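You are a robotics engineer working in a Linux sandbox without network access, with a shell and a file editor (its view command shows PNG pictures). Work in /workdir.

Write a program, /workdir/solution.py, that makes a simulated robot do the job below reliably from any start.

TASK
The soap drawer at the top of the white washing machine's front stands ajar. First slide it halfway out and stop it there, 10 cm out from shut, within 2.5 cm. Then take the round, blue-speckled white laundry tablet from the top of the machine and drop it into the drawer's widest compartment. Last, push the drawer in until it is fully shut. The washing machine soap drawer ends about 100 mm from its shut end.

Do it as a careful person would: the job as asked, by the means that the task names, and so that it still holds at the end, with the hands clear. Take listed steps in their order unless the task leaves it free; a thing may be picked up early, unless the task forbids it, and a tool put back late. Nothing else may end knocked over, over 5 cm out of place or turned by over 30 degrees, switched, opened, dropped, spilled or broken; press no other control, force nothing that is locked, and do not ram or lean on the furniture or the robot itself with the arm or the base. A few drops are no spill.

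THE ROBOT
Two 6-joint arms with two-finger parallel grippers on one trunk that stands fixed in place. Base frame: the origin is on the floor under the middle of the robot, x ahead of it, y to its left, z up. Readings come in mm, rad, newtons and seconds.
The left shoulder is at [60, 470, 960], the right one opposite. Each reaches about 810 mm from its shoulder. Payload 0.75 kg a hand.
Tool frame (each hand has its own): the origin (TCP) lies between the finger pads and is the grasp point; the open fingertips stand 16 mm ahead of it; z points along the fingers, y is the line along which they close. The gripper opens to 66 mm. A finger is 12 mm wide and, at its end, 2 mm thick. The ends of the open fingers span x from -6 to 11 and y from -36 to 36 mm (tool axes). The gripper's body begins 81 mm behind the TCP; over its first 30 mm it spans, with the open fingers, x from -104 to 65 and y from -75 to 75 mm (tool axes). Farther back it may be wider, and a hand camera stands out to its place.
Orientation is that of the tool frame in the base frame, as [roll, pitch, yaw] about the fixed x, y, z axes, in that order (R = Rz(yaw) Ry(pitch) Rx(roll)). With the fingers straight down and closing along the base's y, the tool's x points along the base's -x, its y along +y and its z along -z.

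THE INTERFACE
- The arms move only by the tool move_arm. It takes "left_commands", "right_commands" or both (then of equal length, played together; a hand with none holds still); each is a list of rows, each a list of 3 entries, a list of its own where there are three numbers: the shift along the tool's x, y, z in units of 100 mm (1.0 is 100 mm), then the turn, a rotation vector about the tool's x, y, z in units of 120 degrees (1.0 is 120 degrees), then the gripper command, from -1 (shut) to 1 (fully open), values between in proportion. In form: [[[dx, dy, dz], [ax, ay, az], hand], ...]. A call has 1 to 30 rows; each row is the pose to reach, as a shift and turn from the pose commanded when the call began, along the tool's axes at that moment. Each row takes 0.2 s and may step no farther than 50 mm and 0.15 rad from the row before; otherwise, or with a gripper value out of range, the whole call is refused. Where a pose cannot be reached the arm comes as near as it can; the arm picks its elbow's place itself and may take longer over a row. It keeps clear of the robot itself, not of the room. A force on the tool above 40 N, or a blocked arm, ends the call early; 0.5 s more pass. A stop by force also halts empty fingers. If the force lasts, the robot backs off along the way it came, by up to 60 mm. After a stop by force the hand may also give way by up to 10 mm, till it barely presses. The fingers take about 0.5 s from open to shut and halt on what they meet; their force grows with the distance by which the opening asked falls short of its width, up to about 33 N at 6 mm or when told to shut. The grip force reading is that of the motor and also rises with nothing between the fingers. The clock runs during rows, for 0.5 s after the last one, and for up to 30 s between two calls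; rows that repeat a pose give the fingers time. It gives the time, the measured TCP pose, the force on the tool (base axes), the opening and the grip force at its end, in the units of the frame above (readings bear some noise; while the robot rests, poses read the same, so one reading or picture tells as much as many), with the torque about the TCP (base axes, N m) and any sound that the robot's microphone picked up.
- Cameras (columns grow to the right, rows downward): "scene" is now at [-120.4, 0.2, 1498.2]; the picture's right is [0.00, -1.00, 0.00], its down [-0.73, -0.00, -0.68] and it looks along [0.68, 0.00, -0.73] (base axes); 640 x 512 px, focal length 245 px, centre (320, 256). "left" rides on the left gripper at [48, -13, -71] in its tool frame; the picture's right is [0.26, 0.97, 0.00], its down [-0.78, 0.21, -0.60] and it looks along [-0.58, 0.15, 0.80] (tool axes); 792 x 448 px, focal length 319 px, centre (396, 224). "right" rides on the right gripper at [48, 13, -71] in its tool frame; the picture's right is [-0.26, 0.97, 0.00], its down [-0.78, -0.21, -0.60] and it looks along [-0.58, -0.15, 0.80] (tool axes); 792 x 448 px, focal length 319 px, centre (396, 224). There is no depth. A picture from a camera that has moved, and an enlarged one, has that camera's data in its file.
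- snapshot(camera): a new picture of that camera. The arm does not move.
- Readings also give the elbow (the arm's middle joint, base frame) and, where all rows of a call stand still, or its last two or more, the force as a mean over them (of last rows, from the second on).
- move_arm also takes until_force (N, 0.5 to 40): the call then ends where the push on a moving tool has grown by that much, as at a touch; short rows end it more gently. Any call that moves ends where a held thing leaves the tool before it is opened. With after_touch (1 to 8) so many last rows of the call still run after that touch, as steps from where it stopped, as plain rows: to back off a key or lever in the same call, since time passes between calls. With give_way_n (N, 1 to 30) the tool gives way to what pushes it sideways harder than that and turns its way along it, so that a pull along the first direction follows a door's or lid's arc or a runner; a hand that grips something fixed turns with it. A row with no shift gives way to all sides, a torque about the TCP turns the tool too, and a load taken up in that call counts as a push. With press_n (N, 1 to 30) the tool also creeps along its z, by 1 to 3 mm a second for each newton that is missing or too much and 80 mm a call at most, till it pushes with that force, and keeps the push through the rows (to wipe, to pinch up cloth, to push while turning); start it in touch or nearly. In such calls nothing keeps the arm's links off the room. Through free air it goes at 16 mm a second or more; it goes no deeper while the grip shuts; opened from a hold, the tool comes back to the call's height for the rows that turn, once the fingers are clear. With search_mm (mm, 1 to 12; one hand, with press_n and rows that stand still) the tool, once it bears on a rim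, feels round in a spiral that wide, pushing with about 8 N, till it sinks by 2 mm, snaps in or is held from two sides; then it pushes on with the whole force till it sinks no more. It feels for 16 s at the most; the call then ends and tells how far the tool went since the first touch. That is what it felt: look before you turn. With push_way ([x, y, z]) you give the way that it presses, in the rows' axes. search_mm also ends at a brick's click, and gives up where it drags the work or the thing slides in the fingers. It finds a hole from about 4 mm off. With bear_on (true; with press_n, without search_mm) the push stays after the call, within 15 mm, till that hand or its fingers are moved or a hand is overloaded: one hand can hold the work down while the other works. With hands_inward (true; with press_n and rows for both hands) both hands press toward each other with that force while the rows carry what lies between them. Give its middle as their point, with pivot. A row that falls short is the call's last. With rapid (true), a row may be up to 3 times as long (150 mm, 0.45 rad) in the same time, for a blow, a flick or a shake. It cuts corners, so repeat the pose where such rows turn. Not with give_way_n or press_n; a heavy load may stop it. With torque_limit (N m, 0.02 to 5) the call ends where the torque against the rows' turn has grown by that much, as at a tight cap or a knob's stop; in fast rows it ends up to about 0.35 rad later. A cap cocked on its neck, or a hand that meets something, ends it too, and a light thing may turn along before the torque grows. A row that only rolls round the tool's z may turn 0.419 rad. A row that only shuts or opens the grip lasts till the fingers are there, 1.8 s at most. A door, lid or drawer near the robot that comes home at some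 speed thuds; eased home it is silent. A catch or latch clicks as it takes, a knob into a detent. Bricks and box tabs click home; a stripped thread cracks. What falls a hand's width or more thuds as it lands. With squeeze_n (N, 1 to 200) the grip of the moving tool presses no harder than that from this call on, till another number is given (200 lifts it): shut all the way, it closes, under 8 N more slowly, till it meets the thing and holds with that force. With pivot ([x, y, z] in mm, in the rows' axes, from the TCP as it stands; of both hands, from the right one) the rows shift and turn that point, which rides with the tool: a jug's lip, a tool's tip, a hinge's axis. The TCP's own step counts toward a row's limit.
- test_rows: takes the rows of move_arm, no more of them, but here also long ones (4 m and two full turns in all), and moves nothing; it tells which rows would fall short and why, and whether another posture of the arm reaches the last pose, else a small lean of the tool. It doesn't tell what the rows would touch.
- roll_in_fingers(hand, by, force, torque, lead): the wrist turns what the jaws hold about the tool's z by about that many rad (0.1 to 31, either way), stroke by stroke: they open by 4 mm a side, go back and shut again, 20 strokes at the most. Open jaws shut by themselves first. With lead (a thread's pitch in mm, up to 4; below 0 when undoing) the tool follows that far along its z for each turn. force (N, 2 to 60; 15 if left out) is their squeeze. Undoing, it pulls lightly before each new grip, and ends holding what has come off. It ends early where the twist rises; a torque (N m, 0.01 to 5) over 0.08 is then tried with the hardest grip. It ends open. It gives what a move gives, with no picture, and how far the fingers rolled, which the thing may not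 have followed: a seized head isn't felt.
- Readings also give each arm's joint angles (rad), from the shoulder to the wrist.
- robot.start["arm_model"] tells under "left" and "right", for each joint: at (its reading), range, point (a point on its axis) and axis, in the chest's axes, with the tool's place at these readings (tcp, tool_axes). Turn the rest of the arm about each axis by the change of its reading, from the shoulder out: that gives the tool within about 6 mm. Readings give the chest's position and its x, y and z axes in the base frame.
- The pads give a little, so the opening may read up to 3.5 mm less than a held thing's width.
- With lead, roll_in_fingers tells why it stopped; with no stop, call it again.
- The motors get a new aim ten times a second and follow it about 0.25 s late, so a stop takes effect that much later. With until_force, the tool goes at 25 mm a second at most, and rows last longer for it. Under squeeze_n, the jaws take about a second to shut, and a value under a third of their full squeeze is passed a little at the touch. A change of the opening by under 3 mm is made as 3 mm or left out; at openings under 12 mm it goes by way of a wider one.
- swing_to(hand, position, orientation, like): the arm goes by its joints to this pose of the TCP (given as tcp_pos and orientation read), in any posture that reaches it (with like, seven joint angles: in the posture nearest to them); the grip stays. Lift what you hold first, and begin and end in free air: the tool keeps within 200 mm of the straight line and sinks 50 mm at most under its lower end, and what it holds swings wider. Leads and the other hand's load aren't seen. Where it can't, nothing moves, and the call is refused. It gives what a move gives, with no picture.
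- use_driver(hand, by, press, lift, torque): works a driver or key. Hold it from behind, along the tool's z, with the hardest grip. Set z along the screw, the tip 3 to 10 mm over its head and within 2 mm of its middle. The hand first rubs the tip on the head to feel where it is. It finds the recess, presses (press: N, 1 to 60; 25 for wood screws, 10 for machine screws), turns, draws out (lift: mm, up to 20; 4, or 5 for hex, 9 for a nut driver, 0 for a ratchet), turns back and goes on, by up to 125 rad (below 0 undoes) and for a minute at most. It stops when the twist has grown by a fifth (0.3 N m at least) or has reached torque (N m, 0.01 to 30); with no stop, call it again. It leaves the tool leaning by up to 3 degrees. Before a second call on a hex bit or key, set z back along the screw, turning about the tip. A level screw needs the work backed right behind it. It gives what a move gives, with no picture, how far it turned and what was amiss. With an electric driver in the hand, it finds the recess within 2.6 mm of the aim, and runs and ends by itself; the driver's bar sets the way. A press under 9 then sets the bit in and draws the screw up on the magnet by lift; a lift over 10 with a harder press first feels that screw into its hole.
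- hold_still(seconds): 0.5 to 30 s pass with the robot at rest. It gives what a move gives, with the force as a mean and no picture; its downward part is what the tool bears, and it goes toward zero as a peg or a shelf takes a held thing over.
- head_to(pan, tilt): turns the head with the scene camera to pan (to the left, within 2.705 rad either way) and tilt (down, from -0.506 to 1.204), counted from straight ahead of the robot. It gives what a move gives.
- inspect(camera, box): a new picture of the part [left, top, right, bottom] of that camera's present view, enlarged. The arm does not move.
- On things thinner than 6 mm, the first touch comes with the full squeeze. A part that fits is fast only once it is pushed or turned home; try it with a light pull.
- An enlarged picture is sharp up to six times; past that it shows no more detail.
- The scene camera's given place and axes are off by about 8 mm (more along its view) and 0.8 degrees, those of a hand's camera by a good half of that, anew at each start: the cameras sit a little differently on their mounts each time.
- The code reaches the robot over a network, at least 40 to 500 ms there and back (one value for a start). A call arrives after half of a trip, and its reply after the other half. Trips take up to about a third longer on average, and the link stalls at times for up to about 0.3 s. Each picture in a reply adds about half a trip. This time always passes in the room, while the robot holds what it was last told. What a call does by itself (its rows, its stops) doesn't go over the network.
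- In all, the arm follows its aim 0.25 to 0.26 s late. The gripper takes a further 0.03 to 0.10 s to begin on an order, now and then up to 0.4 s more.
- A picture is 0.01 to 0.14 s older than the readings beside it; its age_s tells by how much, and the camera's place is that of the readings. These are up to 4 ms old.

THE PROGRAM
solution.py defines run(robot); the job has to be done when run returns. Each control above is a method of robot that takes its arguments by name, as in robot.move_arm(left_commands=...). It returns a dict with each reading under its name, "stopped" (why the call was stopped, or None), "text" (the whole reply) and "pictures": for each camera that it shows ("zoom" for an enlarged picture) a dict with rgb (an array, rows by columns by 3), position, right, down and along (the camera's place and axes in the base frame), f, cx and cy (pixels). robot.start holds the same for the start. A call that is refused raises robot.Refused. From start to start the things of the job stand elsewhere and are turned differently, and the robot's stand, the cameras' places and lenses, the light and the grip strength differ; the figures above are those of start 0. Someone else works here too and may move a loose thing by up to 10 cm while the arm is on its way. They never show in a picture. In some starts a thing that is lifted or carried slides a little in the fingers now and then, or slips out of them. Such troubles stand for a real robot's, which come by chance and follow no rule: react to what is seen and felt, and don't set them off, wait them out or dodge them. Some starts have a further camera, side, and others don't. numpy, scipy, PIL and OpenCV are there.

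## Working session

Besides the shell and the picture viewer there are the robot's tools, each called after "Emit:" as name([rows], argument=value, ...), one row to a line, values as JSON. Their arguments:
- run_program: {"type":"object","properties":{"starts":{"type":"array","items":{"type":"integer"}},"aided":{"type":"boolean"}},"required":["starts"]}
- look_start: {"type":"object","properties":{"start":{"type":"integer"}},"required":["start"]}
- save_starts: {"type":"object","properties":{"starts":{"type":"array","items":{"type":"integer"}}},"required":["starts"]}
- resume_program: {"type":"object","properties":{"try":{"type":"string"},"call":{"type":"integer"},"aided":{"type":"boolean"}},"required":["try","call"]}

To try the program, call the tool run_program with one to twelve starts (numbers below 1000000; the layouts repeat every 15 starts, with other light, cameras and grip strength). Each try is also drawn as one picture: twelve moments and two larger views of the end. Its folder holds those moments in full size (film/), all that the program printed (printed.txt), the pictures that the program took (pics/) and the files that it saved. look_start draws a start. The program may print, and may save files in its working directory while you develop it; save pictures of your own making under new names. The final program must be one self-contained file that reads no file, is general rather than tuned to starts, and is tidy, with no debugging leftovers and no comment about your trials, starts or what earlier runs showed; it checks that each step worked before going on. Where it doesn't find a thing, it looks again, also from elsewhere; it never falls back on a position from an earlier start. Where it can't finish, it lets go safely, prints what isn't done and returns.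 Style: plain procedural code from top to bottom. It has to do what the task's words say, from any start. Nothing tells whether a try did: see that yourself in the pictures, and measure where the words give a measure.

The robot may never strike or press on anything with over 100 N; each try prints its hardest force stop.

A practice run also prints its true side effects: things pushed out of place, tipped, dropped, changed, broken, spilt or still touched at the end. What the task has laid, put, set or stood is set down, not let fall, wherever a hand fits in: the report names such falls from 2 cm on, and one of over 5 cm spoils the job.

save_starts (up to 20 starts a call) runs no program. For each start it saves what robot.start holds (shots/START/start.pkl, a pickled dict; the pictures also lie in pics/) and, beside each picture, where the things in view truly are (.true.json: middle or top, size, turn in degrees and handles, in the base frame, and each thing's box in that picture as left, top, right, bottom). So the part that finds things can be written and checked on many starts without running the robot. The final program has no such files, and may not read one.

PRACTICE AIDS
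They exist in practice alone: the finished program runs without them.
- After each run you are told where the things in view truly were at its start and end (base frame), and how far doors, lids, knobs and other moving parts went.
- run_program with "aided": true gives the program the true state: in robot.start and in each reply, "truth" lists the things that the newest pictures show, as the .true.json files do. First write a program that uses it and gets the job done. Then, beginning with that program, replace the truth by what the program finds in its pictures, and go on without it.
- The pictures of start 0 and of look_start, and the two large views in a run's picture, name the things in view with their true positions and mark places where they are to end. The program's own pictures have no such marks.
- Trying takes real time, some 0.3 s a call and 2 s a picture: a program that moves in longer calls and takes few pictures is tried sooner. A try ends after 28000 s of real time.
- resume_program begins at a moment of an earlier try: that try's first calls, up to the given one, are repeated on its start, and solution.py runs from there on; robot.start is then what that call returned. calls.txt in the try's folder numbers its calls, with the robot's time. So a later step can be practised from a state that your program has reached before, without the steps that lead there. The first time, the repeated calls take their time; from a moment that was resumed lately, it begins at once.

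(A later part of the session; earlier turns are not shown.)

```bash
cd /workdir && python3 -c "
from PIL import Image
import glob
rows=[]
for r in ['022_start1500','023_start135014','023_start90006']:
    z=sorted(glob.glob(f'runs/{r}/pics/*_zoom.png'))
    print(r,[ (p.split('/')[-1],Image.open(p).size) for p in z])
ims=[Image.open(f'runs/022_start1500/pics/{n}_zoom.png').convert('RGB') for n in ('035','059','092')]
w=900
ims=[i.resize((w,int(i.height*w/i.width))) for i in ims]
o=Image.new('RGB',(w,sum(i.height for i in ims)))
y=0
for i in ims:
    o.paste(i,(0,y)); y+=i.height
o.save('/tmp/resurvey1500.png')
"
```

```text
022_start1500 [('006_zoom.png', (640, 512)), ('007_zoom.png', (640, 512)), ('008_zoom.png', (640, 512)), ('034_zoom.png', (640, 512)), ('035_zoom.png', (640, 512)), ('036_zoom.png', (640, 512)), ('058_zoom.png', (640, 512)), ('059_zoom.png', (640, 512)), ('060_zoom.png', (640, 512)), ('091_zoom.png', (640, 512)), ('092_zoom.png', (640, 512)), ('093_zoom.png', (640, 512)), ('130_zoom.png', (640, 512)), ('136_zoom.png', (640, 512)), ('156_zoom.png', (640, 512))]
023_start135014 [('006_zoom.png', (640, 512)), ('007_zoom.png', (640, 512)), ('008_zoom.png', (640, 512)), ('037_zoom.png', (640, 512)), ('038_zoom.png', (640, 512)), ('040_zoom.png', (640, 512)), ('067_zoom.png', (640, 512)), ('068_zoom.png', (640, 512)), ('069_zoom.png', (640, 512)), ('082_zoom.png', (640, 512)), ('083_zoom.png', (640, 512)), ('084_zoom.png', (640, 512)), ('125_zoom.png', (640, 512)), ('131_zoom.png', (640, 512)), ('154_zoom.png', (640, 512))]
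023_start90006 [('006_zoom.png', (640, 512)), ('007_zoom.png', (640, 512)), ('008_zoom.png', (640, 512)), ('035_zoom.png', (640, 512)), ('036_zoom.png', (640, 512)), ('037_zoom.png', (640, 512)), ('061_zoom.png', (640, 512)), ('063_zoom.png', (640, 512)), ('064_zoom.png', (640, 512)), ('104_zoom.png', (640, 512)), ('110_zoom.png', (640, 512)), ('137_zoom.png', (640, 512))]
```

View /tmp/resurvey1500.png

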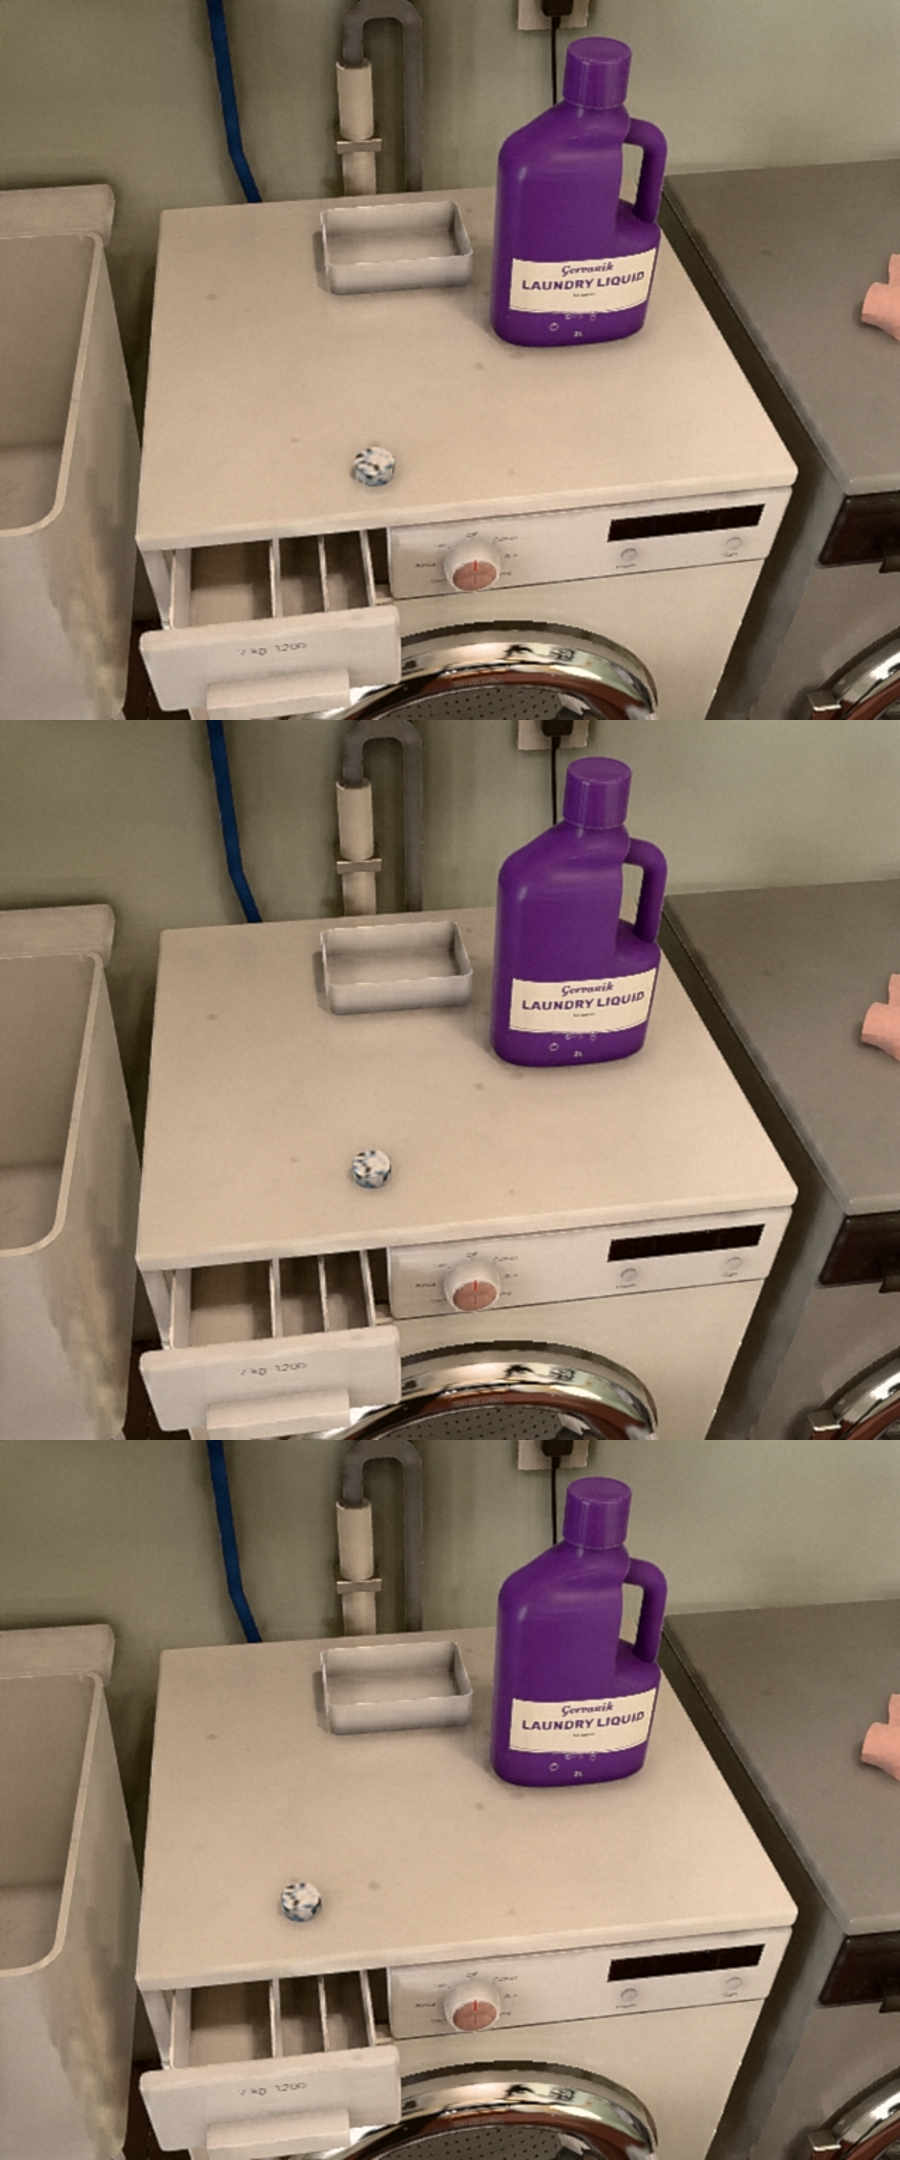

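View /workdir/runs/022_start1500/film.png

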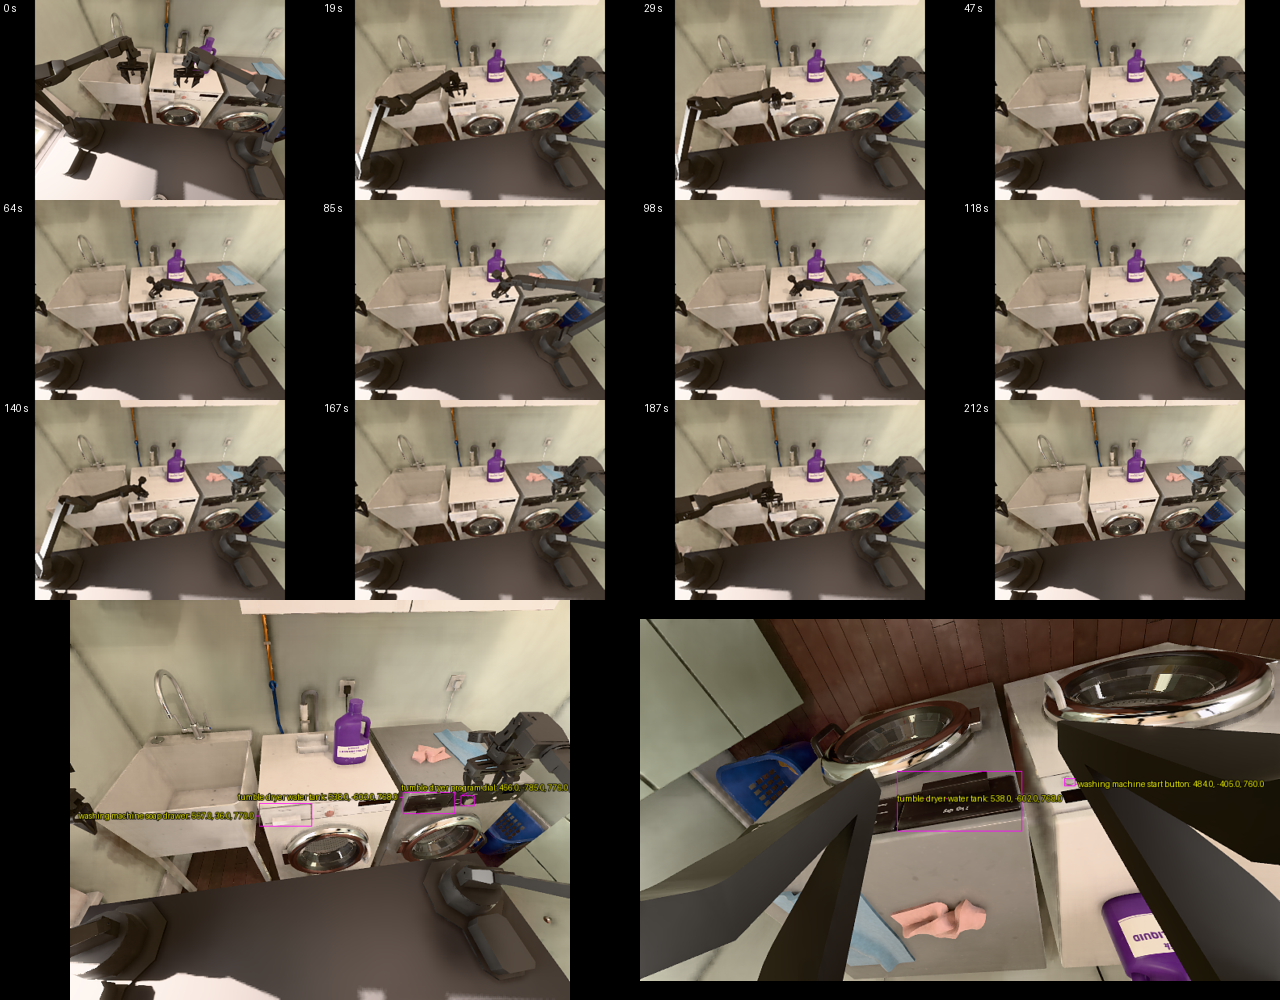

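```bash
cd /workdir && python3 -c "
from PIL import Image, ImageDraw
sets=[('023_start135014',('038','068','083')),('023_start90006',('036','063'))]
o=Image.new('RGB',(640*3,512*2))
for j,(r,ns) in enumerate(sets):
    for i,n in enumerate(ns):
        im=Image.open(f'runs/{r}/pics/{n}_zoom.png').convert('RGB')
        ImageDraw.Draw(im).text((5,5),r+' '+n,fill=(255,255,0))
        o.paste(im,(640*i,512*j))
o.save('/tmp/resurvey_others.png')
"; cat runs/02[23]_start*/printed.txt | sort | uniq -c; for d in runs/02[23]_start*; do cmp -s $d/solution.py solution.py || echo differs $d; done
```

```text
     24 Done.
```

View /tmp/resurvey_others.png

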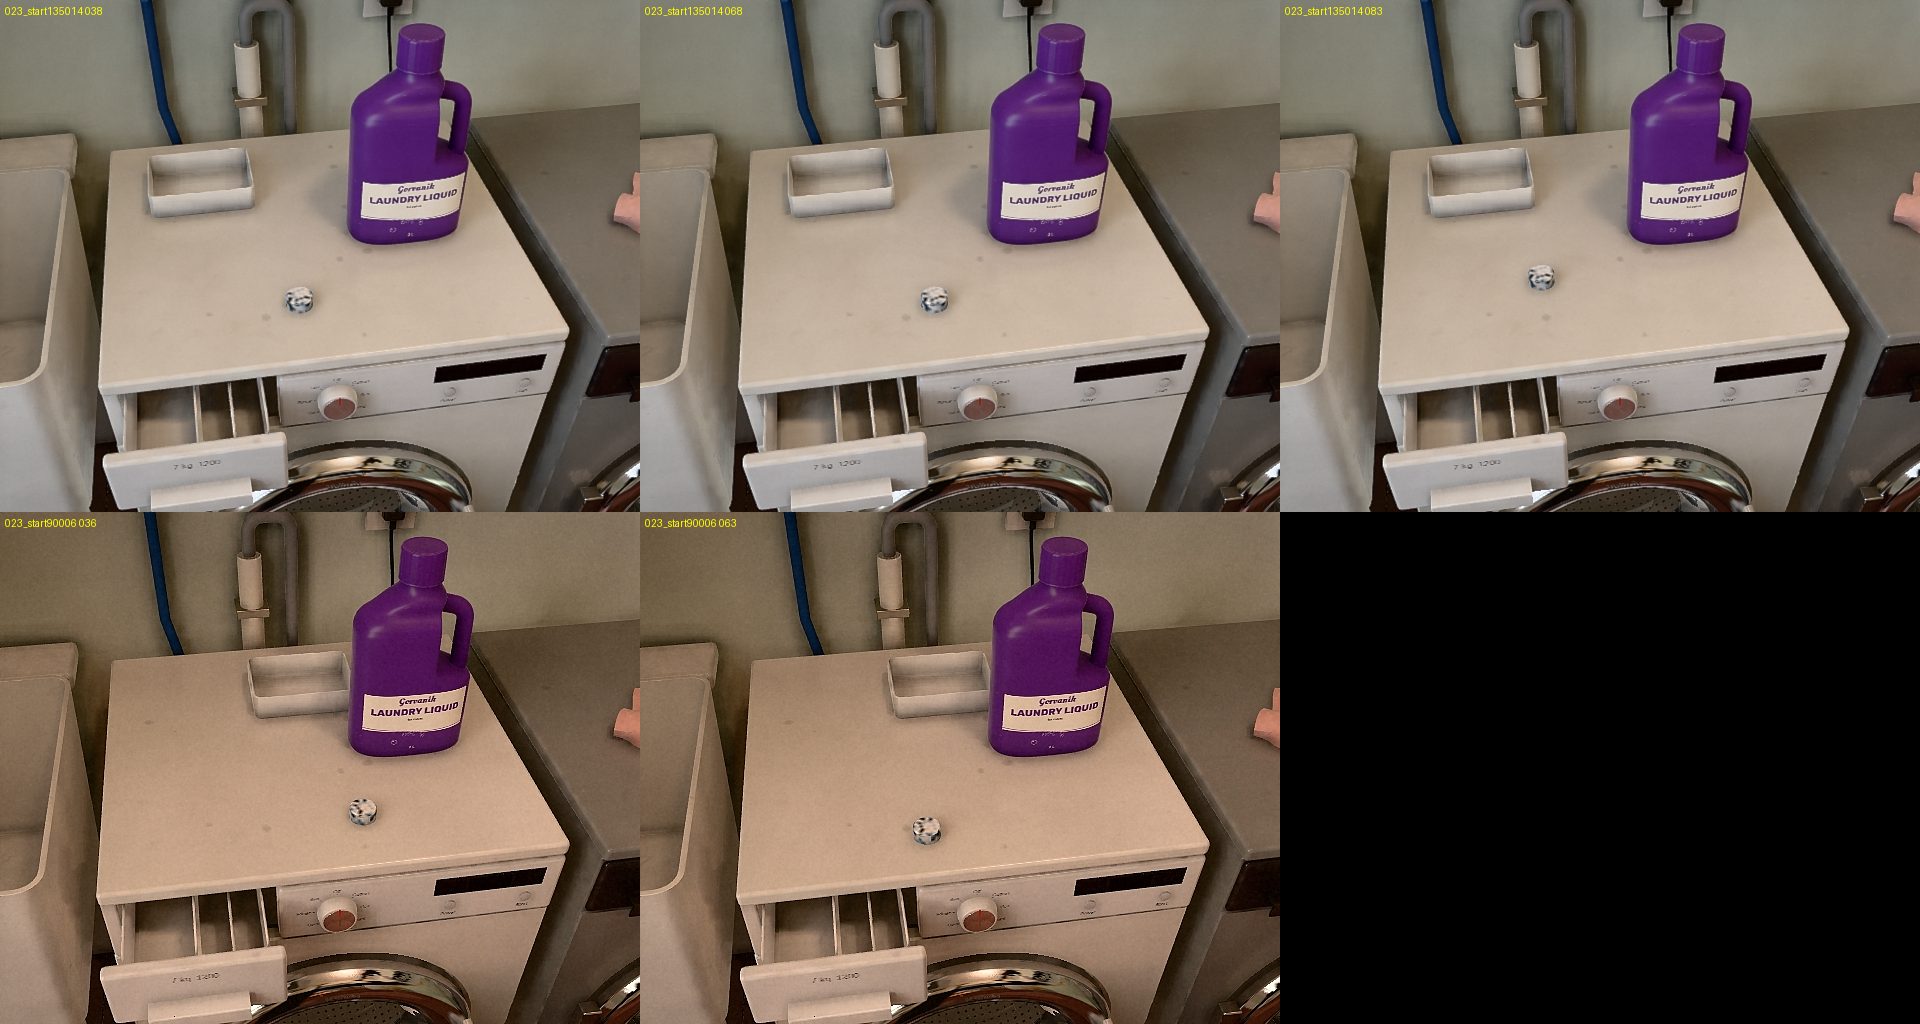

